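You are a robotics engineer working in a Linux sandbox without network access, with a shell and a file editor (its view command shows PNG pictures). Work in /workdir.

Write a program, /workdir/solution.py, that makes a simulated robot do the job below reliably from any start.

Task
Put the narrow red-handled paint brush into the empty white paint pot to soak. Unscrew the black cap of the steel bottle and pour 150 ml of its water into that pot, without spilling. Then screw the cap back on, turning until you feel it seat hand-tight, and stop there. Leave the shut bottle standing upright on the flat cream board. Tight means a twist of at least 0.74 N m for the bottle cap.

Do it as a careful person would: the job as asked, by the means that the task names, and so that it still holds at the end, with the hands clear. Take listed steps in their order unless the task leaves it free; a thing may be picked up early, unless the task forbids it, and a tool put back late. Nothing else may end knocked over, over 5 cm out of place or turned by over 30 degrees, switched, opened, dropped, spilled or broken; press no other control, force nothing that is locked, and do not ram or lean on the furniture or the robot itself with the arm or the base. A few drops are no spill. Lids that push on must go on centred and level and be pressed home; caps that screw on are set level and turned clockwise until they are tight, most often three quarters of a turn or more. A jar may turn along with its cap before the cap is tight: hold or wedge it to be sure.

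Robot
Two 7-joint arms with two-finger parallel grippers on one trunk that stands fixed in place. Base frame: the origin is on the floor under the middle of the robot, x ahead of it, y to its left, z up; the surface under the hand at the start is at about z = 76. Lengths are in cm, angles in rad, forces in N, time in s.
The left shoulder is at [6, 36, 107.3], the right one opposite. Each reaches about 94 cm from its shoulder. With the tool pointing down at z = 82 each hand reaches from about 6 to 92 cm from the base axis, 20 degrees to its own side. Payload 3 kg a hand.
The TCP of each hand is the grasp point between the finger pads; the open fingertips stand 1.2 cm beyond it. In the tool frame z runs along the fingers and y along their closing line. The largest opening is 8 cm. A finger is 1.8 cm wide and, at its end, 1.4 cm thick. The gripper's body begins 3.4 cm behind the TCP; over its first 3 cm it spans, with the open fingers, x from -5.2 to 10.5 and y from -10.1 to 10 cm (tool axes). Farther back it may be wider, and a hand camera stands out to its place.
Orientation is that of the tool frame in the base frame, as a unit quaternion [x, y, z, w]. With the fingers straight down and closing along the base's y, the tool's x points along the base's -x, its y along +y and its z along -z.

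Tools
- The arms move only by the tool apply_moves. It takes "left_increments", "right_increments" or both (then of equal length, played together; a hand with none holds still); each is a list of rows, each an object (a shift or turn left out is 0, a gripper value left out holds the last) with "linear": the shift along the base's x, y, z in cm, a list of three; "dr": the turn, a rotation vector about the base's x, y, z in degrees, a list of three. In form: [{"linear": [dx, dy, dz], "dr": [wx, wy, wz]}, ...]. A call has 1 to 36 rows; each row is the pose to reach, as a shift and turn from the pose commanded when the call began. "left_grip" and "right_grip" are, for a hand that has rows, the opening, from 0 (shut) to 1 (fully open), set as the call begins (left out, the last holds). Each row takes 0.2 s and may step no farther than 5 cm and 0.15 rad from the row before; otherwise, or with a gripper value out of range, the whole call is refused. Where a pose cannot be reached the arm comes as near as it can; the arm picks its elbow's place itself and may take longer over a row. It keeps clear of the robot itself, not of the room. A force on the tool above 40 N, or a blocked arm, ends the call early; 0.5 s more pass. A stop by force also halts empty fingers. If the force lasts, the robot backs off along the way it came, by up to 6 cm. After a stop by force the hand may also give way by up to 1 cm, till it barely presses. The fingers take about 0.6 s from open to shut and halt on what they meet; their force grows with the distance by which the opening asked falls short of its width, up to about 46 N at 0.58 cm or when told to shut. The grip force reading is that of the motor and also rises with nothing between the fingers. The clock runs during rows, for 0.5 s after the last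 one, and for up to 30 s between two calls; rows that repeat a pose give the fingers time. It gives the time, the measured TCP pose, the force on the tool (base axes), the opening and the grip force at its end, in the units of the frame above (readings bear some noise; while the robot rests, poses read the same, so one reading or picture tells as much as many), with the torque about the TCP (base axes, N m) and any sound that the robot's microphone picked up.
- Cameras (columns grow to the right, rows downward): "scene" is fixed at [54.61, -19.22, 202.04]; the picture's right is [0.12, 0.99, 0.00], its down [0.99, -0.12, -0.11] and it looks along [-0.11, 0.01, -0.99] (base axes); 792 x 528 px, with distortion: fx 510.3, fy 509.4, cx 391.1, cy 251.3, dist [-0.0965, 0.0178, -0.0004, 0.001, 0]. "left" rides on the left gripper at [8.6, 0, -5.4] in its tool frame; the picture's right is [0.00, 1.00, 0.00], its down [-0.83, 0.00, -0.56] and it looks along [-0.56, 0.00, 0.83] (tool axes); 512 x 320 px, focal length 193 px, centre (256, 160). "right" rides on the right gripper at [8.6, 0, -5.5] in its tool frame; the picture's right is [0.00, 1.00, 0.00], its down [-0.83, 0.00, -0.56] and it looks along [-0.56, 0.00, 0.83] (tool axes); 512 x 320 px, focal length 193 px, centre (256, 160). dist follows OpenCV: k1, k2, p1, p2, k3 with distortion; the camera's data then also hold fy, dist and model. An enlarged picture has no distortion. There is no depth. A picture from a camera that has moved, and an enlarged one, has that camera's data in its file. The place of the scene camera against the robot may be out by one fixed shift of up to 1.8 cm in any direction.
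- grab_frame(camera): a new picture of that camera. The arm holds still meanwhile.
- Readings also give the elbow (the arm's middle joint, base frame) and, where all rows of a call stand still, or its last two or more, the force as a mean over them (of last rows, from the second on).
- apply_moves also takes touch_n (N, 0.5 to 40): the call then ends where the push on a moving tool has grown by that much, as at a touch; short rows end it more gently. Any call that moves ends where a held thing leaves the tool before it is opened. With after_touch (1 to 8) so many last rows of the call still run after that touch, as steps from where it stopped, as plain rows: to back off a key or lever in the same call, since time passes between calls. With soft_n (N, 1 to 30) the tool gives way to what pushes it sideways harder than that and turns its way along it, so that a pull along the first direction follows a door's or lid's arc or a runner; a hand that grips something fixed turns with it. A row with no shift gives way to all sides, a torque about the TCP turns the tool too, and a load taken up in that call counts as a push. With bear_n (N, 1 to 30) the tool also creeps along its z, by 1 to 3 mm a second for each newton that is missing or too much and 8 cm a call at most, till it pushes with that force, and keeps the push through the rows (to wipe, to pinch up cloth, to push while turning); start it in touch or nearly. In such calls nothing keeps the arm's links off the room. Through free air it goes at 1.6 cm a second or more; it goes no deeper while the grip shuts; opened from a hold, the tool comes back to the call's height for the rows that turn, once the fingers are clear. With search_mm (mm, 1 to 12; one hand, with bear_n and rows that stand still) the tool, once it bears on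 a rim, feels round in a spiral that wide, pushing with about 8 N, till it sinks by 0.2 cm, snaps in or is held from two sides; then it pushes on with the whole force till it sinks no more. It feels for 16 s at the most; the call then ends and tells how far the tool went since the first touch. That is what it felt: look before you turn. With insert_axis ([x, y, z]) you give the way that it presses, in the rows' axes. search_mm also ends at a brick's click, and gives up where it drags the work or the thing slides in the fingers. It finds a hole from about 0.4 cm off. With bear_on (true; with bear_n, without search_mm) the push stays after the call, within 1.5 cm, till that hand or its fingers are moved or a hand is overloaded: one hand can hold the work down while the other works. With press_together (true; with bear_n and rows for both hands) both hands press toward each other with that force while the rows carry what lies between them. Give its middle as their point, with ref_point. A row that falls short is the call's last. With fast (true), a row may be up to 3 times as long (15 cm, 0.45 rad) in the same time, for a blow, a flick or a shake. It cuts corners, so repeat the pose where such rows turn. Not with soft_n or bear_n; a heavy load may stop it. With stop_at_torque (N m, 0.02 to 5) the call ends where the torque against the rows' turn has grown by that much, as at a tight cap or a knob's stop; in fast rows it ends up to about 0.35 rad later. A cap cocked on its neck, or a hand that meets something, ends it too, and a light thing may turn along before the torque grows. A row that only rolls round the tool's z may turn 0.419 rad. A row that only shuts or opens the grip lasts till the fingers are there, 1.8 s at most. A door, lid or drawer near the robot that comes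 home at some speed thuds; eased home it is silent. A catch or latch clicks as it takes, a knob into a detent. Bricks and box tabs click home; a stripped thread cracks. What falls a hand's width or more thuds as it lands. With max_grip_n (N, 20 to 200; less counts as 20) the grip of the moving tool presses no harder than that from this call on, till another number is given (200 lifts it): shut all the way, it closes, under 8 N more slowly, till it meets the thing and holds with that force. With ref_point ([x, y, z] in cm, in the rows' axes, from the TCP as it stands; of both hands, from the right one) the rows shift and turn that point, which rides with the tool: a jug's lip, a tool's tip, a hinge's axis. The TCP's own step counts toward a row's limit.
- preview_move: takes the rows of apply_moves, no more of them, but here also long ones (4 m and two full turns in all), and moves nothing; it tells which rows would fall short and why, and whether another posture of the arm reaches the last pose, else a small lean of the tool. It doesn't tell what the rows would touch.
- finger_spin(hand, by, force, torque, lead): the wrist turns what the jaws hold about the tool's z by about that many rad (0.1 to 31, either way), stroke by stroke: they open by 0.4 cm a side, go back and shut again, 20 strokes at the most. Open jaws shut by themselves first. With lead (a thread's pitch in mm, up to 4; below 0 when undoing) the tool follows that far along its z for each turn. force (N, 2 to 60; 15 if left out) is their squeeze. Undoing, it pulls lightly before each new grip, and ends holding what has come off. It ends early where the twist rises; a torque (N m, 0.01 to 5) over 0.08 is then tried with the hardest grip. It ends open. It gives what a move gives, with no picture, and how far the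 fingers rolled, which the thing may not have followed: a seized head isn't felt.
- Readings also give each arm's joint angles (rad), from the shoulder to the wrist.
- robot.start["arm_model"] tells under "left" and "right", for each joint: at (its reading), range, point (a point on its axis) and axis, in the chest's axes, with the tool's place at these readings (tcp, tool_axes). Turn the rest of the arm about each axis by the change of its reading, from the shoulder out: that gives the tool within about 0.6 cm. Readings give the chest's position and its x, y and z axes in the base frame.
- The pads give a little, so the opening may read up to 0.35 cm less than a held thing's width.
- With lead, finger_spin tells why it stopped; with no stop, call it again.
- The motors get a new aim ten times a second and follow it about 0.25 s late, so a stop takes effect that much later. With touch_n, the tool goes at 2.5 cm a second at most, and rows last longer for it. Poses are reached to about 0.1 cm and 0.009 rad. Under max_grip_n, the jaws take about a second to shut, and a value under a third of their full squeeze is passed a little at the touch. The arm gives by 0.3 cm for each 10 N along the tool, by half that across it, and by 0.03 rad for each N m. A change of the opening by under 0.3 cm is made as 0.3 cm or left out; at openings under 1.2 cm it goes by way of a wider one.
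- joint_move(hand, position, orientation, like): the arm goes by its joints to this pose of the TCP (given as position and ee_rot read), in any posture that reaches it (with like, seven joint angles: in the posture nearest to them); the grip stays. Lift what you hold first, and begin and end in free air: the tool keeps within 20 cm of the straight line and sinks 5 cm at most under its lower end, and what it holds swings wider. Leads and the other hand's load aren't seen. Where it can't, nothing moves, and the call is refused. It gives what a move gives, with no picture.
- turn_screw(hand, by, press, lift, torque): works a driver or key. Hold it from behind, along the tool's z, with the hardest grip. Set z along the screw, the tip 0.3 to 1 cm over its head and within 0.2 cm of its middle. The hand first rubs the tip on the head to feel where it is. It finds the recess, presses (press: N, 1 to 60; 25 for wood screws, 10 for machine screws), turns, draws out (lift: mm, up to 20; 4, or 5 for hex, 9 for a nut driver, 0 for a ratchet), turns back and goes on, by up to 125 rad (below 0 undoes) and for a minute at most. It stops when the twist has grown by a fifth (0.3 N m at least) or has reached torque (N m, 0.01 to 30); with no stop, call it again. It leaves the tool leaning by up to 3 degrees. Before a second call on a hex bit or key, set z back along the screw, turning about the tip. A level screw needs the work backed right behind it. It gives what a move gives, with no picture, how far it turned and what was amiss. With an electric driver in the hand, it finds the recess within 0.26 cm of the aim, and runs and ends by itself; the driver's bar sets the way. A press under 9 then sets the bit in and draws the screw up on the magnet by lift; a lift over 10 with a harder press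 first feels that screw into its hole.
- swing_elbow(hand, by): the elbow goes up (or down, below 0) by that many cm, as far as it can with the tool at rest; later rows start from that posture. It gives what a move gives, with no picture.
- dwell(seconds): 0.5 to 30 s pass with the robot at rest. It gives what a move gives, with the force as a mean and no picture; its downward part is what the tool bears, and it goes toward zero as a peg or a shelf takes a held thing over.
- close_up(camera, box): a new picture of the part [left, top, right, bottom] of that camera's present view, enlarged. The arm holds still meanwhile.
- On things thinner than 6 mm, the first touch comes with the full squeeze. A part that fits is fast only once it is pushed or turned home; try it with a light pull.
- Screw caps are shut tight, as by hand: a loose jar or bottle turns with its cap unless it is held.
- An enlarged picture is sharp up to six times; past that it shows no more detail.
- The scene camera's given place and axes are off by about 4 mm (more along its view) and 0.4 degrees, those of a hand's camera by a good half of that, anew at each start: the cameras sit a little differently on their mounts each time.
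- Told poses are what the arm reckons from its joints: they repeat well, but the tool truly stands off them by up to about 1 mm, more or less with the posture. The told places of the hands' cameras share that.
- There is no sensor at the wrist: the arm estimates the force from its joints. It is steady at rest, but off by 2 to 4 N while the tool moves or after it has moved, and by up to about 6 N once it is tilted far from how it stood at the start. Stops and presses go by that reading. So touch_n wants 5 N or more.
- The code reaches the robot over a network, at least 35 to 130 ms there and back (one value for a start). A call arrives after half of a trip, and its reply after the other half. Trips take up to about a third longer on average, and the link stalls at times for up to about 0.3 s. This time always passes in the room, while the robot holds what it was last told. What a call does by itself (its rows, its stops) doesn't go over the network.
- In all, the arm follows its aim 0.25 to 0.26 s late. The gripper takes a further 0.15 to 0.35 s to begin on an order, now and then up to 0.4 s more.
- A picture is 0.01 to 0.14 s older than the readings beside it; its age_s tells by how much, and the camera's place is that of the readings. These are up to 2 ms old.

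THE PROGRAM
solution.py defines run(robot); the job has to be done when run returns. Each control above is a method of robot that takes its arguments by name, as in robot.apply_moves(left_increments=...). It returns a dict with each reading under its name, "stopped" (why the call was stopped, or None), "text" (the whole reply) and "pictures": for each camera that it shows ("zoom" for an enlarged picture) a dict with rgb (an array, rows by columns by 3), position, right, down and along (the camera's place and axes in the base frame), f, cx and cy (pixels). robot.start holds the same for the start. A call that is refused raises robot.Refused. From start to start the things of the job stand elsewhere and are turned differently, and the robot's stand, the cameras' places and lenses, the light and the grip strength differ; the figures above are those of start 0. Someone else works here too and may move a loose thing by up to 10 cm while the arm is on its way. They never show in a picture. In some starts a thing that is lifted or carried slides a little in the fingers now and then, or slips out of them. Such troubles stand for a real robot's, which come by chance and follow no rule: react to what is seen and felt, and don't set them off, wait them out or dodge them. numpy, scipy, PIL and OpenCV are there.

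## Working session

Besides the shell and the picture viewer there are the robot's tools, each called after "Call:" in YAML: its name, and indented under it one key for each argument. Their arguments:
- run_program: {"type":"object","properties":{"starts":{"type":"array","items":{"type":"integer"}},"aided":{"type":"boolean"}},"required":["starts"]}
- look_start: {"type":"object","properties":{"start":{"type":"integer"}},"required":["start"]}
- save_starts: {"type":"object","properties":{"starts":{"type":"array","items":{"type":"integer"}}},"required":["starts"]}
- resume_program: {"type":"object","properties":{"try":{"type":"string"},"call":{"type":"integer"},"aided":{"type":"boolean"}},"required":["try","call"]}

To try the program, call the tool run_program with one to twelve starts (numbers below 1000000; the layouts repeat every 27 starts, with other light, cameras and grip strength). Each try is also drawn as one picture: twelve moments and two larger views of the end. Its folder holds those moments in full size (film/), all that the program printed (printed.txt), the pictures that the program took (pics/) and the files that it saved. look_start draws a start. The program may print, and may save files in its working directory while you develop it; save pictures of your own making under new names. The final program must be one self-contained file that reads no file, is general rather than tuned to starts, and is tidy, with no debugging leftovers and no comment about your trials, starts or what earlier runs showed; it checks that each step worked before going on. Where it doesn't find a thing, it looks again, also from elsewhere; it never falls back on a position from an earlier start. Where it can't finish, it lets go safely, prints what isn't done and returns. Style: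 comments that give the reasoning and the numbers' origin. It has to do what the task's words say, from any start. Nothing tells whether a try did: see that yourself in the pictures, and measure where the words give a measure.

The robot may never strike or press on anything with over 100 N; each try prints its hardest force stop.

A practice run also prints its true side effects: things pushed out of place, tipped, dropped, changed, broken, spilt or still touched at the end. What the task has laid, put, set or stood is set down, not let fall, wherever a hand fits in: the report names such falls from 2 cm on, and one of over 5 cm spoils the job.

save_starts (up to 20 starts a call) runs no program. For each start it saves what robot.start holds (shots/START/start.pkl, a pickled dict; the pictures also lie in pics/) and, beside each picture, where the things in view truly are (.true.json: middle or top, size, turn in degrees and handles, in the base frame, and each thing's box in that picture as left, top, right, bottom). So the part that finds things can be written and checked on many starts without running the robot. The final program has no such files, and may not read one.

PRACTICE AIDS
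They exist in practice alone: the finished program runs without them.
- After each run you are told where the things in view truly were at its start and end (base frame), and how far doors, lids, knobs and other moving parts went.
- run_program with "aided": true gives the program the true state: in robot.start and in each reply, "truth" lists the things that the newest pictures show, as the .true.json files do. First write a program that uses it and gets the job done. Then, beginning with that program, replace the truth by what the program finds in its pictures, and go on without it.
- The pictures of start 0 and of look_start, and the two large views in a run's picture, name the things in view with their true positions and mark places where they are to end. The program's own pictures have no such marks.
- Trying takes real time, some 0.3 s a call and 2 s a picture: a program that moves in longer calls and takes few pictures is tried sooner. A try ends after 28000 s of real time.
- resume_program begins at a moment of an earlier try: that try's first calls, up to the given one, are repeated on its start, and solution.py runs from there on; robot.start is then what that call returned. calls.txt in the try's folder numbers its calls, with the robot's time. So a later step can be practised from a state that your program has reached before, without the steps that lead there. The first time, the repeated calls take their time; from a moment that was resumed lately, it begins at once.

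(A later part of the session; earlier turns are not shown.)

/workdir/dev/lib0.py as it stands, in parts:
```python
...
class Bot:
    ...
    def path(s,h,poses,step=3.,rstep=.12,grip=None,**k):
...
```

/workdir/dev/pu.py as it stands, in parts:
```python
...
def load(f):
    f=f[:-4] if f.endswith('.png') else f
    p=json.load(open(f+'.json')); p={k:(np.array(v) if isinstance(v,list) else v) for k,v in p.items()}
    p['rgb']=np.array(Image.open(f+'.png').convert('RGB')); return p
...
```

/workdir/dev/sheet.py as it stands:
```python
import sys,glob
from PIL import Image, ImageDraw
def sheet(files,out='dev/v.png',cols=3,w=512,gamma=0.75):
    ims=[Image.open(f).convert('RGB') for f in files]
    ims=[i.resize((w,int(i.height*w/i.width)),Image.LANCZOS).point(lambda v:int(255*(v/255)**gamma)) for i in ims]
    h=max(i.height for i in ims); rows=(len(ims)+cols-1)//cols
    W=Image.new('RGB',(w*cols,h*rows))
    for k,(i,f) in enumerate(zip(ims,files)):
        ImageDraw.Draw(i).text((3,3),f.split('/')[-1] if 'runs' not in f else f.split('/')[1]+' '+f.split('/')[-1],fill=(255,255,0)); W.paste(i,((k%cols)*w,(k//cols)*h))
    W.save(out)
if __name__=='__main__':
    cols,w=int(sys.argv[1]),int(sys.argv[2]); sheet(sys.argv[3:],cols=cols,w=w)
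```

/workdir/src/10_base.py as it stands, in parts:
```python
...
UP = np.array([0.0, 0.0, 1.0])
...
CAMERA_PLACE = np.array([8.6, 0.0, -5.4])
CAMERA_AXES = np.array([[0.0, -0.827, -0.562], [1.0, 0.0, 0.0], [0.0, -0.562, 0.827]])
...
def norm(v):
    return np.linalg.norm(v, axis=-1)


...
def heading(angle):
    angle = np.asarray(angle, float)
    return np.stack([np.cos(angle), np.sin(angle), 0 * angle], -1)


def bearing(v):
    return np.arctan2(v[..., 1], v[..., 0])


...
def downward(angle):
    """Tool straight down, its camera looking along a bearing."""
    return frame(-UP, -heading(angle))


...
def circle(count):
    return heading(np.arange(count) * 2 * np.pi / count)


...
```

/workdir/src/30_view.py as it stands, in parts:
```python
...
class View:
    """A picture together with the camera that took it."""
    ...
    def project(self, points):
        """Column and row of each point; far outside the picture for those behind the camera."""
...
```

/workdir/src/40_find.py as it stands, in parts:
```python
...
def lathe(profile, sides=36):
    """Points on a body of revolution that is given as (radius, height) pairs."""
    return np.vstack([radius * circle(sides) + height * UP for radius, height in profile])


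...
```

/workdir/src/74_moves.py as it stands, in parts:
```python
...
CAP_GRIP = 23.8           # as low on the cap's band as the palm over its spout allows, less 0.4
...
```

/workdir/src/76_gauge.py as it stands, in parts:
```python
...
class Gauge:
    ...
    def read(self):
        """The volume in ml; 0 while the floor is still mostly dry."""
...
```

```bash
cd /workdir; cat src/40_find.py
```

```text
# ---------------------------------------------------------------------------- finding things
# A thing is found in two stages. A few probes, tried all over the table, name likely places.
# At each of these its silhouette is then fitted to the pictures: the score is the step in a
# colour class across that outline, 1 for a perfect fit.

def lathe(profile, sides=36):
    """Points on a body of revolution that is given as (radius, height) pairs."""
    return np.vstack([radius * circle(sides) + height * UP for radius, height in profile])


POT = lathe([(POT_FOOT, 0), (POT_RIM, POT_HEIGHT)])
BOTTLE = lathe([(BOTTLE_RADIUS, 0.2), (BOTTLE_RADIUS, SHOULDER), (NECK_RADIUS, NECK_FOOT)])
BOARD = mesh(*[[-half, half] for half in BOARD_HALF], [0, BOARD_TOP])


def laid(points, poses):
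    """A thing's own points for each of its poses (x, y, bearing) on the table."""
    poses = np.asarray(poses, float)[..., None, :]
    return (poses * FLAT + points[:, :1] * heading(poses[..., 2])
            + points[:, 1:2] * heading(poses[..., 2] + np.pi / 2) + (TABLE + points[:, 2:]) * UP)


def probe(view, channel, points, poses):
    return average(view.sample(channel, laid(np.array(points, float), poses)), -1, least=0.5)


def peaks(poses, scores, count, apart=4.0):
    found, scores = [], scores.copy()
    for _ in range(min(count, len(scores))):
        found.append(poses[scores.argmax()])
        scores[norm((poses - found[-1])[:, :2]) < apart] = -9
    return found


def climb(score, start, spans, rounds=4):
    """Grid search that narrows round its best. The score is also told the grid's step."""
    best, spans = np.array(start, float), np.array(spans, float)
    for _ in range(rounds):
        trials = best + mesh(*[np.linspace(-span, span, 7 if span else 1) for span in spans])
        values = score(trials, spans[0] / 3)
        best, spans = trials[values.argmax()], spans / 2.5
    return best, values.max()


def step_across(view, channel, points, outward, gap):
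    """By how much a channel drops across an outline; nan where that is out of sight."""
    gap = max(gap, 3.0 / view.scale(points.reshape(-1, 3).mean(0)))       # 3 px of blur
    return sum(view.sample(channel, points - reach * outward)
               - view.sample(channel, points + reach * outward) for reach in (gap, gap / 2)) / 2


def fit_body(view, channel, body, pose, span, swing=0.0, hidden=None):
    """Pose (x, y, bearing) and score of a convex thing near a pose, from one picture."""
    for spans in ([span, span, swing], [span / 8, span / 8, swing / 8]):
        points, outward = view.outline(laid(body, pose))
        if hidden is not None:
            keep = ~hidden(points)
            points, outward = points[keep], outward[keep]
        if len(points) < 10:
            return pose, 0.0
        own = (points - on_table(pose)) @ turn(UP, pose[2])

        def score(poses, gap):
            return average(step_across(view, channel, laid(own, poses), outward, gap), -1, least=0.6)

        pose, value = climb(score, pose, spans, 3)
    return pose, value


def fit_pot(view, pose, span):
    return fit_body(view, view.pale, POT, pose, span)


def fit_bottle(view, pose, span):
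    """The neck rises out of the body, so the body's outline is left out there."""
    def behind_neck(points):
        rays = unit(points - view.eye)[:, None]
        neck = on_table(pose) + np.linspace(NECK_FOOT, CAP_BAND, 5)[:, None] * UP - view.eye
        return norm(np.cross(rays, neck)).min(1) < CAP_RADIUS + 0.4

    return fit_body(view, view.solid, BOTTLE, pose, span, hidden=behind_neck)


def fit_board(view, pose, span):
    return fit_body(view, view.pale, BOARD, pose, span, swing=0.2)


def brush_outline():
    """Points and outward ways on the red handle's outline, then on that of the grey head."""
    along = np.linspace(-9.5, 1.2, 10)
    sides = [([s, side * np.interp(s, *HANDLE_WIDTH), BRUSH_LEVEL], [0, side, 0])
             for s in along for side in (-1, 1)]
    ends = [([-BRUSH_HALF, t / 3, BRUSH_LEVEL], [-1, 0, 0]) for t in (-0.6, 0, 0.6)]
    ends += [([FERRULE, t, 1.3], [1, 0, 0]) for t in (-0.6, -0.2, 0.2, 0.6)]
    head = [([s, side * 1.28, BRUSH_LEVEL], [0, side, 0]) for s in (3, 5, 7, 9) for side in (-1, 1)]
    return [np.swapaxes(part, 0, 1) for part in (np.array(sides + ends), np.array(head))]


def fit_brush(view, pose, span):
    def score(poses, gap):
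        gap = max(gap, 0.55)             # from close by, the outline is no truer than this
        steps = [step_across(view, channel, laid(points, poses), outward @ turn(UP, -pose[2]), gap)
                 for channel, (points, outward) in zip((view.red, view.solid), brush_outline())]
        return average(np.concatenate(steps, -1), -1, least=0.8)

    return climb(score, pose, [span, span, 0.08 * span], 5)


def facing(view, places):
    """Poses at these places whose own x points away from the camera."""
    return places * FLAT + bearing(places - view.eye)[:, None] * UP


def guess_pot(views, places):
    """Cast onto the table, foot and rim are circles; the outline runs on whichever reaches farther."""
    ways, scores = circle(10), 0
    for view in views:
        spread = (view.eye[2] - TABLE) / (view.eye[2] - TABLE - POT_HEIGHT)
        lean = ((spread - 1) * (places - view.eye) * FLAT)[:, None]
        rim = (lean * ways).sum(2, keepdims=True) + spread * POT_RIM > POT_FOOT
        outline = places[:, None] + np.where(rim, lean + spread * POT_RIM * ways, POT_FOOT * ways)
        scores += average(view.sample(view.pale, outline - 1.5 * ways)
                          - view.sample(view.pale, outline + 1.5 * ways), 1, least=0.5)
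    return peaks(places * FLAT, scores, 5)


def guess_bottle(views, places):
    inside = [[0, 0, z] for z in (1, 5, 9, 13, 17)]
    outside = [[0, y, z] for y in (-5.2, 5.2) for z in (5, 11, 17)]
    scores = sum(probe(view, view.solid, inside, places * FLAT)
                 - probe(view, view.solid, outside, facing(view, places))
                 + 0.5 * probe(view, view.dark, [[0, 0, CAP_BAND]], places * FLAT) for view in views)
    return peaks(places * FLAT, scores, 6)


def guess_board(views, places):
    inside = mesh([-8, 0, 8], [-12, -4, 4, 12], [BOARD_TOP])
    outside = np.vstack([mesh([-12.5, 12.5], [-10, 0, 10], [0.5]), mesh([-6, 6], [-16.5, 16.5], [0.5])])
    places = places[::3]
    places = places[sum(np.nan_to_num(view.sample(view.pale, places)) for view in views) > 0.5]
    poses = (places[:, None] * FLAT + np.outer(np.arange(12) * np.pi / 12, UP)).reshape(-1, 3)
    scores = sum(probe(view, view.pale, inside, poses) - probe(view, view.pale, outside, poses)
                 for view in views)
    return peaks(poses, scores, 4, apart=10)


def guess_brush(views, places):
    """Red for 12 cm and no wider than 2.5 cm, which tells it from a pencil or a printed logo."""
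    handle = mesh(np.linspace(-9, 1, 6), [-0.4, 0.4], [BRUSH_LEVEL])
    beside = np.vstack([mesh([-8, -4, 0], [-2.3, 2.3], [BRUSH_LEVEL]), mesh([-13, 4], [0], [1])])
    head = mesh([3.5, 6.5, 9], [0], [1])
    places = (places[:, None] + mesh([0, 0.5], [0, 0.5], [BRUSH_LEVEL])).reshape(-1, 3)
    places = places[sum(np.nan_to_num(view.sample(view.red, places)) for view in views) > 0.6]
    angles = np.arange(48) * np.pi / 24
    poses = (places[:, None] * FLAT + 4.5 * heading(angles) + angles[:, None] * UP).reshape(-1, 3)
    scores = sum(probe(view, view.red, handle, poses) - probe(view, view.red, beside, poses)
                 + 0.4 * probe(view, view.solid - view.red, head, poses) for view in views)
    return peaks(poses, scores, 5, apart=2.5)


FINDERS = {"pot": (guess_pot, fit_pot), "bottle": (guess_bottle, fit_bottle),
           "board": (guess_board, fit_board), "brush": (guess_brush, fit_brush)}


def find(thing, views, near=None):
    """The best pose (x, y, bearing) of a thing and its score, anywhere or near where it was."""
    guess, fit = FINDERS[thing]
    places = mesh(np.arange(14, 115.0), np.arange(-90, 76.0), [TABLE])
    if near is not None:
        places = places[norm((places - near)[:, :2]) < 21]
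    best = None, 0.0
    for pose in guess(views, places):
        poses, scores = map(np.array, zip(*[fit(view, pose, 1.2 + view.doubt) for view in views]))
        errors = [view.doubt + 0.006 * norm(view.eye - on_table(pose)) for view in views]
        weights = np.maximum(scores, 1e-3) ** 4 / np.square(errors)
        # A picture may well have the thing hidden, so the poorest ones count for little.
        score = 0.7 * scores.max() + 0.3 * np.sort(scores)[-2:].min()
        if score > best[1]:
            best = weights @ poses / weights.sum(), score
    return best


def find_leaning_brush(views, pot):
    """Tip and end of the brush as it stands on the pot's floor and leans on its rim, and how
    red its handle then is. Put in upside down, it would show no red above the rim."""
    def ends(trials):
        side, askew, out = trials.T              # it only rests with its tip on the far side
        tip = pot - out[:, None] * heading(side + askew) + (POT_FLOOR + 0.4) * UP
        rest = pot + (POT_RIM - 0.8) * heading(side) + (POT_HEIGHT + 0.4) * UP
        return tip, tip + 2 * BRUSH_HALF * unit(rest - tip)

    def score(trials, _):
        tip, end = ends(trials)
        points = end[:, None] + np.linspace(0.6, 9, 8)[:, None] * unit(tip - end)[:, None]
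        values = []
        for view in views:
            beside = 1.7 * unit(np.cross(end - tip, end - view.eye))[:, None]
            around = [points + beside, points - beside, (end + unit(end - tip))[:, None]]
            values.append(average(view.sample(view.red, points), 1, least=0.5)
                          - average(view.sample(view.red, np.hstack(around)), 1))
        return 0.8 * np.sort(values, 0)[-2:].mean(0) + 0.2 * np.min(values, 0)

    trials = mesh(np.arange(0, 2 * np.pi, 0.04), np.linspace(-0.9, 0.9, 7), [1.5, 3.0, 4.5])
    scores = score(trials, 0) - 0.05 * np.abs(trials[:, 1])
    return np.array(ends(trials))[:, scores.argmax()], scores.max()


def snap(view, points, outward, motions, reach):
    """How much of each small motion lays an outline onto the sharpest edges within reach of it,
    and the share of its points that then lie within 0.6 mm of theirs."""
    offsets = np.linspace(-reach, reach, 81)
    green = cv2.GaussianBlur(view.rgb[..., 1], (0, 0), 0.7)
    profiles = view.sample(green, points[:, None] + offsets[:, None] * outward[:, None])
    seen = np.isfinite(profiles).all(1)
    if seen.sum() < 3 * len(motions):
        return np.zeros(len(motions)), 0.0
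    slopes = ndimage.gaussian_filter1d(profiles[seen], 2, axis=1, order=1, mode="nearest")
    found = offsets[np.abs(slopes).argmax(1)]
    rates = np.column_stack([(motion * outward).sum(1) for motion in motions])[seen]
    fit = optimize.least_squares(lambda amounts: rates @ amounts - found, np.zeros(len(motions)),
                                 loss="cauchy", f_scale=0.04)
    return fit.x, (np.abs(fit.fun) < 0.06).sum() / len(points)


def refine_pot(view, foot):
    """The pot's foot as this camera sees it, to a fraction of a mm, and the fit's score. The rim
    is free to shift on its own, which takes up the error of the camera's axes."""
    lean = np.zeros(3)
    for reach in (0.7, 0.4, 0.25):
        points, outward = view.outline(foot + POT + POT[:, 2:] / POT_HEIGHT * lean)
        high = (points - foot)[:, 2:] / POT_HEIGHT
        amounts, score = snap(view, points, outward, [*np.eye(3), high * [1, 0, 0], high * [0, 1, 0]], reach)
        foot, lean = foot + amounts[:3], lean + [*amounts[3:], 0]
    return foot, score


CAP = lathe([(CAP_RADIUS, CAP_FOOT), (CAP_RADIUS, CAP_BAND), (SPOUT_RADIUS, CAP_TOP)])


def refine_cap(view, foot):
    """The foot of the bottle whose cap this camera sees, and the fit's score."""
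    for reach in (0.7, 0.4, 0.2):
        amounts, score = snap(view, *view.outline(foot + CAP), np.eye(3)[:2], reach)
        foot = foot + [*amounts, 0]
    return foot, score


def find_mouth(view, near):
    """The middle of the open mouth, a bright ring round a dark hole, and the fit's score."""
    light, ways = view.tones(1.5)[..., 0].copy(), circle(48)

    def score(places, gap):
        ring, hole = (view.sample(light, places[:, None] + radius * ways)
                      for radius in (BORE + 0.1, BORE - max(gap, 0.2)))
        return average(np.tanh(ring - hole), 1, least=0.7)

    place, _ = climb(score, near, [1.8, 1.8, 1.0], 5)
    for _ in range(2):
        outward = unit(np.cross(np.cross(UP, ways), place + BORE * ways - view.eye))
        amounts, share = snap(view, place + BORE * ways, outward, np.eye(3), 0.15)
        place = place + amounts
    return place, share


LUG_BEARINGS = np.arange(72) * np.pi / 36


def lug_contrast(view, foot):
    """For each bearing, by how much a thin bar there is darker than both its sides."""
    ways, across = heading(LUG_BEARINGS)[:, None], heading(LUG_BEARINGS + np.pi / 2)[:, None]
    bar = foot + ways * np.linspace(CAP_RADIUS + 0.6, LUG_REACH - 0.1, 6)[:, None] + (CAP_FOOT + 1) * UP
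    light = view.tones(1.0)[..., 0].copy()
    beside = np.minimum(*[average(view.sample(light, bar + side * across), 1) for side in (-0.9, 0.9)])
    return beside - average(view.sample(light, bar), 1)


def table_edges(views):
    """The least and the greatest x at which most of what can be seen is cloth."""
    xs = np.arange(10, 128.0)
    points = mesh(xs, np.arange(-40, 40.0), [TABLE])
    solid = np.fmin.reduce([view.sample(np.maximum(view.solid, view.dark), points) for view in views])
    cloth = average(1 - solid.reshape(len(xs), -1), 1, least=0.15)
    return xs[np.argmax(cloth > 0.65)], xs[-1 - np.argmax(cloth[::-1] > 0.3)]


def clutter_heights(views, flat):
    """How high anything can be on each cell of the planner's grid. A point is empty if some
    camera sees cloth behind it, or one of the flat outlines given."""
    levels = GRID[2][GRID[2] <= TABLE + CLUTTER]
    points = mesh(GRID[0], GRID[1], levels + 0.3)
    votes = np.zeros(len(points), int)
    for view in views:
        # Paint spots on the cloth are dropped, gaps in the tin's dark print are closed.
        solid = (np.nan_to_num(np.fmax(view.solid, view.dark), nan=1) > 0.5).astype(np.uint8)
        solid = cv2.morphologyEx(solid, cv2.MORPH_CLOSE, np.ones((3, 3)))
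        for body in flat:
            cv2.fillConvexPoly(solid, cv2.convexHull(np.round(view.project(body)).astype(np.int32)), 0)
        solid = cv2.morphologyEx(solid | view.hidden, cv2.MORPH_OPEN, np.ones((5, 5)))
        votes += view.sample(solid.astype(np.float32), points) < 0.5
    votes = votes.reshape(len(GRID[0]), len(GRID[1]), -1)
    heights = ((votes == 0) * (levels - TABLE + CELL)).max(2).clip(0, CLUTTER)
    return np.where(votes[..., 0] >= 2, 0, heights)          # nothing floats above bare cloth
```

```bash
cd /workdir
for s in 5 6 0; do grep -n "^mouth" -B3 runs/021_start$s/log.txt | grep pic; done; ls runs/021_start5/pics | tail -30 | tr '\n' ' '; cat dev/pu.py; cat src/30_view.py
```

```text
109-#72 pic left R308
110-#73 pic left R309
299-#168 pic left R828
300-#169 pic left R830
113-#76 pic left R314
114-#77 pic left R315
287-#163 pic left R803
288-#164 pic left R807
115-#78 pic left R301
116-#79 pic left R302
321-#182 pic left R861
322-#183 pic left R864
159_zoom.json 159_zoom.png 163_zoom.json 163_zoom.png 167_zoom.json 167_zoom.png 168_zoom.json 168_zoom.png 169_zoom.json 169_zoom.png 172_zoom.json 172_zoom.png 173_zoom.json 173_zoom.png 174_zoom.json 174_zoom.png 177_zoom.json 177_zoom.png 178_zoom.json 178_zoom.png 179_zoom.json 179_zoom.png 195_left.json 195_left.png 196_zoom.json 196_zoom.png 274_left.json 274_left.png 281_left.json 281_left.png import json, numpy as np, cv2
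from PIL import Image
def load(f):
    f=f[:-4] if f.endswith('.png') else f
    p=json.load(open(f+'.json')); p={k:(np.array(v) if isinstance(v,list) else v) for k,v in p.items()}
    p['rgb']=np.array(Image.open(f+'.png').convert('RGB')); return p
def proj(p,P):
    d=np.asarray(P,float)-p['position']; z=d@p['along']; x=d@p['right']/z; y=d@p['down']/z
    if 'dist' in p:
        k1,k2,p1,p2,k3=p['dist']; r2=x*x+y*y; g=1+r2*(k1+r2*(k2+r2*k3))
        x,y=x*g+2*p1*x*y+p2*(r2+2*x*x), y*g+p1*(r2+2*y*y)+2*p2*x*y
    return np.stack([p['cx']+p['f']*x,p['cy']+p.get('fy',p['f'])*y],-1)
def ortho(p,o,ex,ey,xr,yr,res=0.03):
    X,Y=np.meshgrid(np.arange(*xr,res),np.arange(*yr,res))
    uv=proj(p,np.array(o)+X[...,None]*np.array(ex)+Y[...,None]*np.array(ey))-0.5
    im=cv2.remap(p['rgb'],uv[...,0].astype('f4'),uv[...,1].astype('f4'),cv2.INTER_LINEAR)
    im=(255*(im/255)**.7).astype('u1')
    for x in range(int(np.ceil(xr[0])),int(xr[1])+1):
        c=int((x-xr[0])/res); im[::4,min(c,im.shape[1]-1)]=(0,255,0); cv2.putText(im,str(x),(c+1,10),0,.35,(255,255,0))
    for y in range(int(np.ceil(yr[0])),int(yr[1])+1):
        c=int((y-yr[0])/res); im[min(c,im.shape[0]-1),::4]=(0,255,0); cv2.putText(im,str(y),(0,c-1),0,.35,(255,255,0))
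    return im
# ---------------------------------------------------------------------------------- pictures

def ramp(values, low, high):
    return np.clip((values - low) / (high - low), 0, 1)


def average(values, axis=None, least=0.0):
    """Mean of what is not nan, as if filled up with zeros to that share of all the values."""
    count = np.maximum(np.isfinite(values).sum(axis), least * np.size(values, axis))
    return np.nansum(values, axis) / np.maximum(count, 1e-9)


class View:
    """A picture together with the camera that took it."""

    def __init__(self, picture):
        self.rgb = np.asarray(picture["rgb"], np.float32)
        self.eye = np.array(picture["position"], float)
        self.axes = unit([picture["right"], picture["down"], picture["along"]])
        self.focal = np.array([picture["f"], picture.get("fy", picture["f"])], float)
        self.centre = np.array([picture["cx"], picture["cy"]], float) - 0.5
        self.lens = picture.get("dist")
        self.size = np.array(self.rgb.shape[1::-1])
        self.hidden = np.zeros(self.rgb.shape[:2], np.uint8)     # pixels that show the robot
        self.doubt = 0.0                                         # how far the camera may be out

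    def tones(self, blur):
        """Lightness, greenness and warmth as log ratios, so that a cast or a shadow only adds."""
        red, green, blue = np.moveaxis(np.log(cv2.GaussianBlur(self.rgb, (0, 0), blur) + 4), 2, 0)
        tones = np.dstack([(red + green + blue) / 3, green - (red + blue) / 2, red - blue])
        tones[self.hidden > 0] = np.nan
        return tones

    def cloth_tone(self):
        """The purple cloth is the least green of what covers much of the table, or None."""
        tones = self.sample(self.tones(1.0), mesh(np.arange(45, 95), np.arange(-40, 40), [TABLE]))
        tones = tones[np.isfinite(tones[:, 0])]
        if len(tones) < 300:
            return None
        return np.median(tones[tones[:, 1] < np.percentile(tones[:, 1], 45)], 0)

    def classify(self, cloth):
        """Grade each pixel against the cloth. Whatever is grey, white or cream is 0.08 to 0.13
        greener than it, in light and in shadow; the red handle is 0.5 to 1 warmer."""
        self.light, self.green, self.warm = cv2.split(self.tones(1.0) - cloth.astype(np.float32))
        neutral = ramp(self.green, 0.02, 0.08)
        self.red = ramp(self.warm, 0.25, 0.5) * ramp(-self.green, -0.02, 0.06)
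        self.solid = np.maximum.reduce([neutral, self.red, ramp(-self.warm, 0.3, 0.4)])
        self.pale = neutral * ramp(self.warm, -0.15, -0.05) * ramp(-self.warm, -0.55, -0.4)
        self.dark = ramp(-self.light, 0.3, 0.8)
        return self

    def project(self, points):
        """Column and row of each point; far outside the picture for those behind the camera."""
        local = (np.asarray(points, float) - self.eye) @ self.axes.T
        x, y = np.moveaxis(local[..., :2] / np.maximum(local[..., 2:], 1e-3), -1, 0)
        if self.lens is not None:
            k1, k2, p1, p2, k3 = self.lens
            r2 = np.minimum(x * x + y * y, 1.5)
            gain = 1 + r2 * (k1 + r2 * (k2 + r2 * k3))
            x, y = (x * gain + 2 * p1 * x * y + p2 * (r2 + 2 * x * x),
                    y * gain + 2 * p2 * x * y + p1 * (r2 + 2 * y * y))
        pixels = np.stack([x, y], -1) * self.focal + self.centre
        return np.where(local[..., 2:] > 0.5, np.clip(pixels, -9e3, 9e3), -9e3)

    def read(self, image, pixels):
        """An image's values between its pixels; nan outside of it."""
        flat = pixels.reshape(-1, 2).astype(np.float32)
        padded = np.resize(flat, (len(flat) // 1024 + 1, 1024, 2))       # remap wants a block
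        values = cv2.remap(image, padded, None, cv2.INTER_LINEAR,
                           borderMode=cv2.BORDER_CONSTANT, borderValue=(np.nan,) * 4)
        values = values.reshape(-1, *image.shape[2:])[:len(flat)]
        return values.reshape(pixels.shape[:-1] + image.shape[2:])

    def sample(self, image, points):
        return self.read(image, self.project(points))

    def scale(self, point):
        """Pixels to the cm at a point."""
        return self.focal[0] / max((point - self.eye) @ self.axes[2], 1.0)

    def hide(self, points):
        """Leave out the pixels of a convex body that is given by points on it."""
        pixels = self.project(points)
        pixels = pixels[pixels[:, 0] > -9e3]
        if len(pixels) >= 3:
            cv2.fillConvexPoly(self.hidden, cv2.convexHull(np.round(pixels).astype(np.int32)), 1)

    def hide_balls(self, centres, radii):
        rays = unit(centres - self.eye)
        across = unit(np.cross(rays, self.axes[1]))
        for centre, radius, a, b in zip(centres, radii, across, np.cross(rays, across)):
            self.hide(centre + radius * circle(12)[:, :2] @ [a, b])

    def outline(self, body, count=90):
        """Points all round the silhouette of a convex body, and the way outward at each."""
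        rays = (body - self.eye) @ self.axes.T
        flat = rays[:, :2] / np.maximum(rays[:, 2:], 0.5)
        ring = cv2.convexHull((flat * 1000).astype(np.float32), returnPoints=False)[:, 0]
        ring = np.append(ring, ring[0])
        lengths = np.cumsum([0, *norm(np.diff(unit(rays[ring]), axis=0))])
        at = (np.arange(count) + 0.5) / count * lengths[-1]
        points = np.column_stack([np.interp(at, lengths, c) for c in body[ring].T])
        edges = np.diff(body[ring], axis=0)[np.searchsorted(lengths, at) - 1]
        outward = unit(np.cross(edges, points - self.eye))
        return points, outward * np.sign(((points - body.mean(0)) * outward).sum(1))[:, None]


# The white side of an open finger, which faces the hand's camera from the plane x = 0.9 of the
# tool frame: straight pieces of its outline as (y, z) to (y, z), with the white on their left.
FINGER_OUTLINE = np.array([[[4.90, 0.79], [4.85, -0.77]], [[5.50, 1.01], [5.00, 1.06]],
                           [[5.43, -0.77], [5.42, 0.78]], [[4.93, -0.81], [6.02, -2.42]],
                           [[6.80, -2.43], [5.75, -0.77]]])


def camera_error(view, place, tool):
    """How far a hand's camera truly is from its told place, in the tool frame.

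    The mount differs by some mm from day to day. The open fingers are always in the picture and
    always at the same place, so the shift that lays their outline onto it is that error."""
    along = np.linspace(0.12, 0.88, 9)[:, None, None]
    starts, ends = FINGER_OUTLINE[:, 0], FINGER_OUTLINE[:, 1]
    middle = starts + along * (ends - starts)
    inward = 0.07 * unit(ends - starts)[:, ::-1] * [-1, 1]

    def both_fingers(points):
        points = np.insert(points.reshape(-1, 2), 0, 0.9, axis=1)
        return place + np.vstack([points, points * [1, -1, 1]]) @ tool.T

    inner, outer = both_fingers(middle + inward), both_fingers(middle - inward)
    grey = np.log(cv2.GaussianBlur(view.rgb.mean(2), (0, 0), 0.8) + 10)

    def contrast(errors):
        moved = (errors @ tool.T)[:, None]
        step = view.sample(grey, inner - moved) - view.sample(grey, outer - moved)
        return np.nan_to_num(np.tanh(step)).mean(1)

    best = np.zeros(3)
    for span, count in ((0.9, 19), (0.1, 11)):
        errors = best + mesh(*[np.linspace(-span, span, count)] * 3)
        scores = contrast(errors)
        best = errors[scores.argmax()]
    return best, scores.max()
```

```bash
cd /workdir; for s in 5 6 0 1; do ls runs/021_start$s/pics | grep -v json | grep left | tail -5 | tr '\n' ' '; echo; done; f=""; for s in 5 6 0; do for p in $(ls runs/021_start$s/pics | grep left.png | tail -4 | head -2); do f="$f runs/021_start$s/pics/$p"; done; done; echo $f; python3 dev/sheet.py 2 800 $f
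```

```text
090_left.png 097_left.png 195_left.png 274_left.png 281_left.png 
095_left.png 102_left.png 191_left.png 270_left.png 281_left.png 
097_left.png 104_left.png 211_left.png 281_left.png 286_left.png 
122_left.png 127_left.png 222_left.png 293_left.png 299_left.png 
runs/021_start5/pics/097_left.png runs/021_start5/pics/195_left.png runs/021_start6/pics/102_left.png runs/021_start6/pics/191_left.png runs/021_start0/pics/104_left.png runs/021_start0/pics/211_left.png
```

View /workdir/dev/v.png

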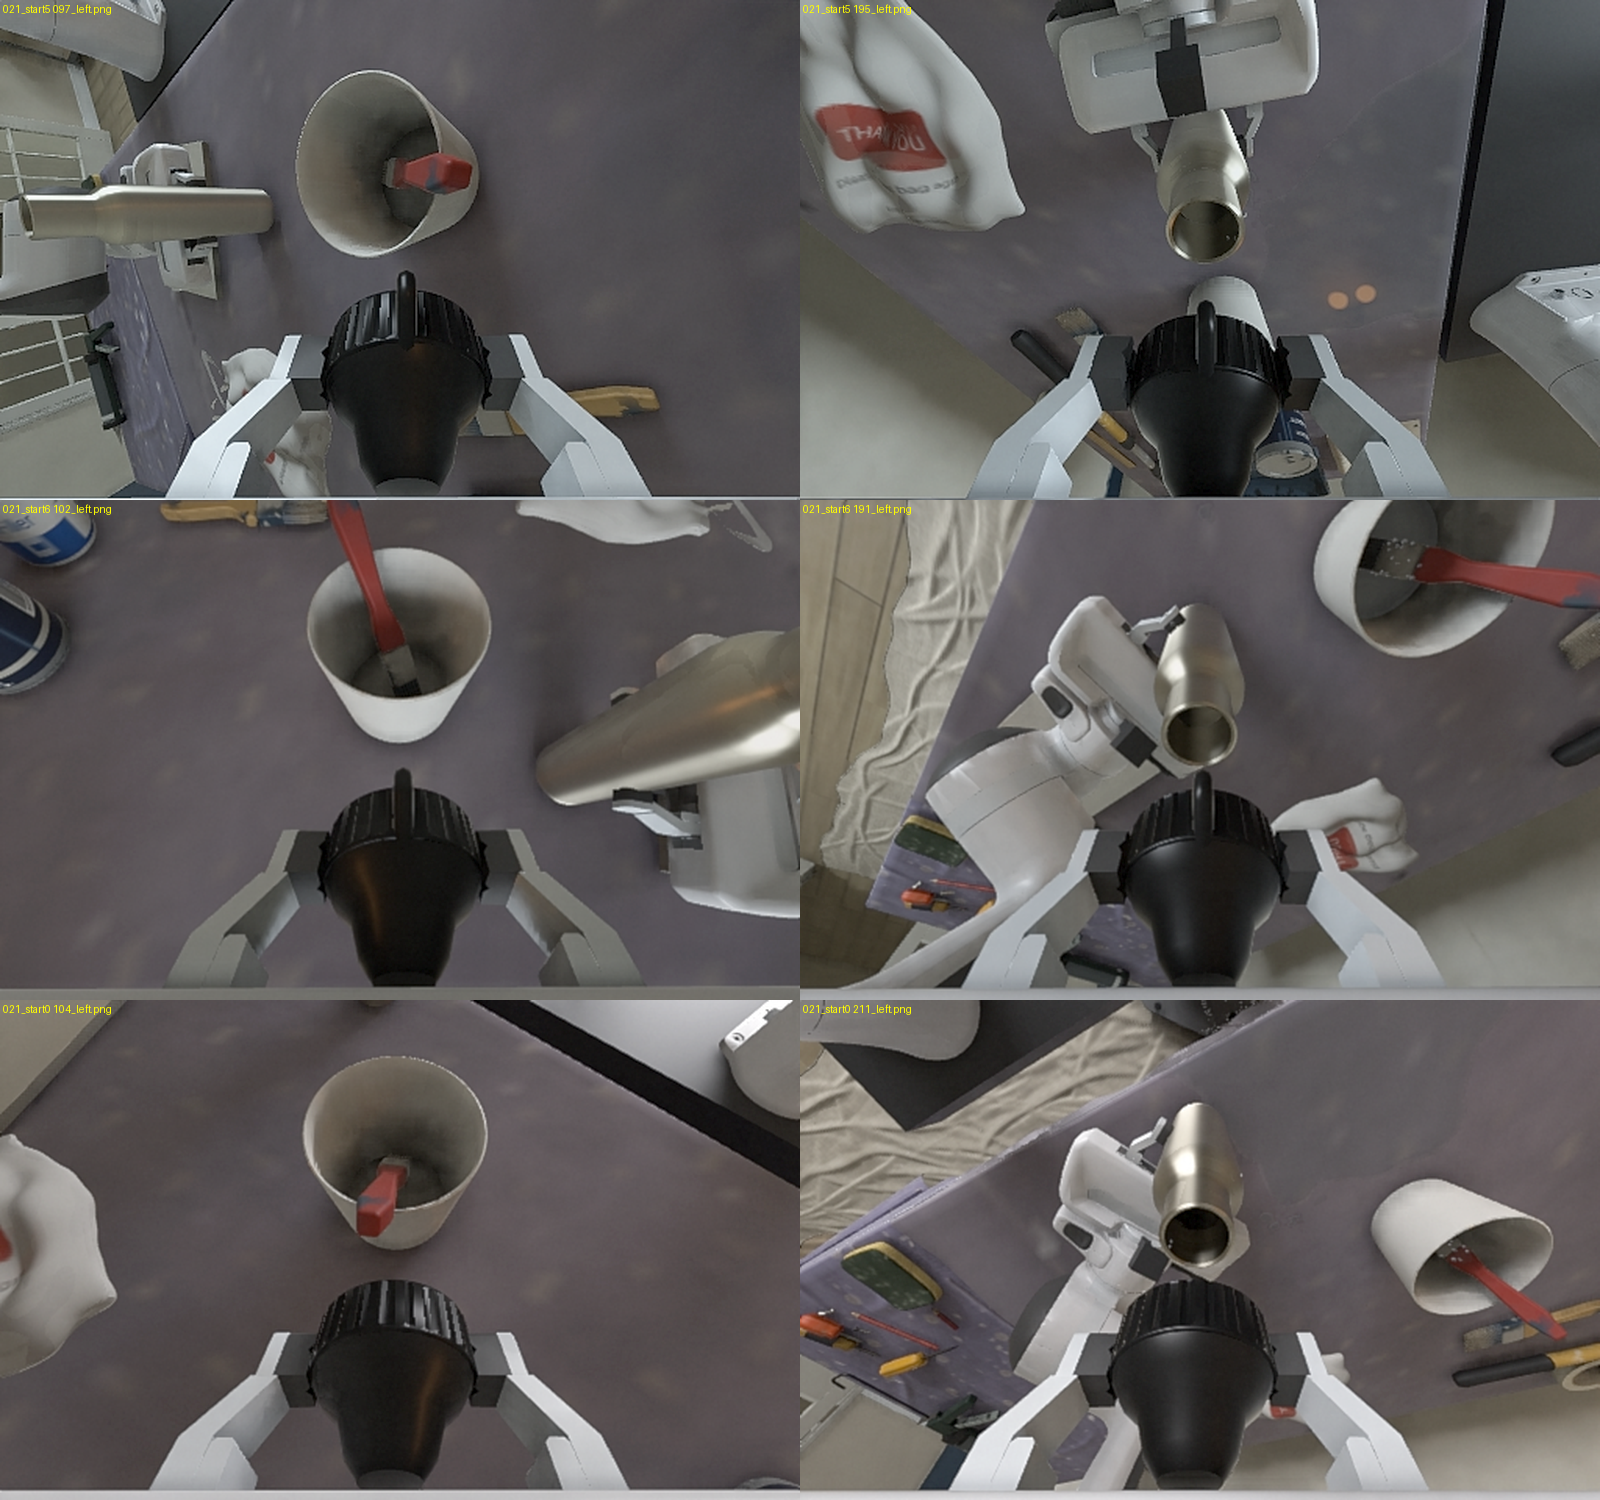

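```bash
cd /workdir; cat dev/off.py | head -45; cat runs/021_start5/pics/195_left.json; head -3 runs/021_start5/calls.txt; sed -n 165,170p runs/021_start5/calls.txt | cut -c1-200; ls runs/021_start5
```

```text
import pickle,sys,time,glob,numpy as np
src=''.join(open(f).read() for f in sorted(glob.glob('/workdir/src/*.py')))
exec(compile(src,'solution_src','exec'))
class FakeRobot:
    Refused=RuntimeError
    def __init__(s,n): s.start=pickle.load(open(f'/workdir/shots/{n}/start.pkl','rb'))
def hands(n):
    r=FakeRobot(n); rd=dict(r.start); L,R=Hand(r,'left',rd),Hand(r,'right',rd); L.other,R.other=R,L
    return r,L,R
np.set_printoptions(precision=2,suppress=True,linewidth=200)
def survey(n,cal=True):
    D=pickle.load(open(sorted(glob.glob(f'/workdir/runs/01[234]_start{n}/survey.pkl'))[-1],'rb'))
    r,L,R=hands(n); L.readings.update(D['rd']); L.aim,R.aim=L.pose,R.pose
    views=[]
    for c,p in D['pics']:
        if c=='scene':
            v=View(p); v.hide_balls(*L.bulk()); v.hide_balls(*R.bulk()); v.doubt=1.5
        else:
            h={'left':L,'right':R}[c]
            if cal: h.mount=camera_error(View(p),*h.pose)[0]
            v=h.view(p)
        views.append(v.classify(v.cloth_tone()))
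    names=dict(pot='paint pot',bottle='steel bottle',board='sample board',brush='narrow paint brush')
    T={k:np.array([*D['T'][v]['centre'][:2],np.radians(D['T'][v]['yaw'])]) for k,v in names.items()}
    return r,L,R,views,T
def bench(n):
    r,L,R,views,T=survey(n)
    B=Bench(r); B.left.readings.update(L.readings)
    for h in B.hands: h.aim=h.pose
    B.world.poses.update({k:v*([1,1,0] if k in('pot','bottle') else 1) for k,v in T.items()}); B.map_clutter(views)
    return B,T,views
def why(P,path,seeds=24):
    arm=P.arm; rnd=np.random.default_rng(0); out=[]
    for place,tool in path:
        j=rnd.uniform([-0.5,-0.3,-0.7,1.4,-2.2,0.4,-3.2],[0.5,0.8,0.7,2.5,2.2,1.9,1.7],(seeds,7)); j[:,0]-=arm.side*bearing(place-arm.shoulder)+0.8*j[:,2]
        j,e=arm.solve(np.tile(place,(seeds,1)),np.tile(tool,(seeds,1,1)),j,25); ok=(e<0.01)
        if not ok.any(): out.append('unreach'); continue
        j=j[ok]; k=np.argmax(np.minimum(arm.slack(j)*10,P.clearance(j))); j=j[k:k+1]
        pts=place+P.hull@tool.T; w=P.world.distance(pts,P.skip); b=arm.balls(j)[0]; wb=(P.world.distance(b,P.skip)-arm.radii)[arm.links>1]
        out.append(f'[sl{arm.slack(j)[0]:.2f} c{P.clearance(j)[0]:.1f} hull{w.min():.1f}@{pts[w.argmin()].round().astype(int).tolist()} arm{wb.min():.1f}]')
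    return ' '.join(out)
{"position": [46.65, -22.15, 113.46], "right": [-0.9395, 0.3425, -0.0001], "down": [0.2822, 0.7741, 0.5668], "along": [0.1943, 0.5324, -0.8239], "f": 192.9, "cx": 256.0, "cy": 160.0, "age_s": 0.023}1 2.4 s joint_move
2 4.0 s joint_move
3 4.1 s grab_frame
165 218.2 s apply_moves
166 220.3 s joint_move
167 222.9 s joint_move
168 223.0 s grab_frame
169 223.1 s close_up
170 224.5 s apply_moves
back.pkl
brush.pkl
calls.txt
film
film.png
hold.pkl
log.txt
open.pkl
pics
poured.pkl
printed.txt
shut.pkl
solution.py
start.pkl
```

```bash
cd /workdir; cat > dev/c1.py <<'E'
exec(open('/workdir/dev/off.py').read())
import sys; sys.path.insert(0,'/workdir/dev'); import pu
def getview(run,pic,name='left'):
    p=pu.load(f'{run}/pics/{pic}'); v=View(p); S=pickle.load(open(run+'/open.pkl','rb')); h=S['hands'][0 if name=='left' else 1]
    tool=Rotation.from_matrix(v.axes.T@CAMERA_AXES.T).as_matrix(); place=v.eye-tool@CAMERA_PLACE; v.eye+=tool@h['mount']
    return v,place,tool
PROFILE=[(2.5,22.2),(2.5,24.3),(2.3,24.6),(1.45,25.35),(1.1,26.0),(0.8,26.7)]
def silhouette(profile,eye):
    r,z=np.array(profile).T; zs=np.linspace(z[0],z[-1],60); rs=np.interp(zs,z,r); sl=np.gradient(rs,zs)
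    c=(rs-sl*(zs-eye[2]))/norm(eye[:2]); ok=np.abs(c)<1; th=np.arccos(c[ok])
    return np.vstack([rs[ok,None]*heading(bearing(eye)+s*th)+zs[ok,None]*UP for s in(-1,1)])
if __name__=='__main__':
  ims=[]
  for run,pics in (('runs/021_start0',['211_left']),('runs/021_start1',['222_left']),('runs/021_start6',[x[-12:-4] for x in sorted(glob.glob('runs/021_start6/pics/*left.png'))][-6:-5]),('runs/021_start5',[x[-12:-4] for x in sorted(glob.glob('runs/021_start5/pics/*left.png'))][-6:-5])):
    for pic in pics:
        v,place,tool=getview(run,pic); F=tool@downward(0).T; o=place-F@(CAP_GRIP*UP)
        eye=F.T@(v.eye-o); print(run,pic,eye)
        pts=np.vstack([silhouette(PROFILE,eye),lathe([PROFILE[0],PROFILE[1],PROFILE[-1]],60)])
        uv=v.project(o+pts@F.T); K=5
        im=cv2.resize((255*(v.rgb[160:,176:336]/255)**.6).astype('u1'),None,fx=K,fy=K,interpolation=cv2.INTER_CUBIC)
        for u in (uv+0.5-[176,160])*K: cv2.circle(im,tuple(int(x) for x in u),1,(0,255,0),-1)
        ims.append(im)
  cv2.imwrite('dev/v.png',np.vstack([np.hstack(ims[:2]),np.hstack(ims[2:4])])[...,::-1])
E
python3 dev/c1.py
```

```text
runs/021_start0 211_left [-8.66  0.24 29.56]
runs/021_start1 222_left [-8.56  0.   29.4 ]
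runs/021_start6 043_left [-8.56 -0.2  29.5 ]
runs/021_start5 041_left [-8.74 -0.12 29.44]
```

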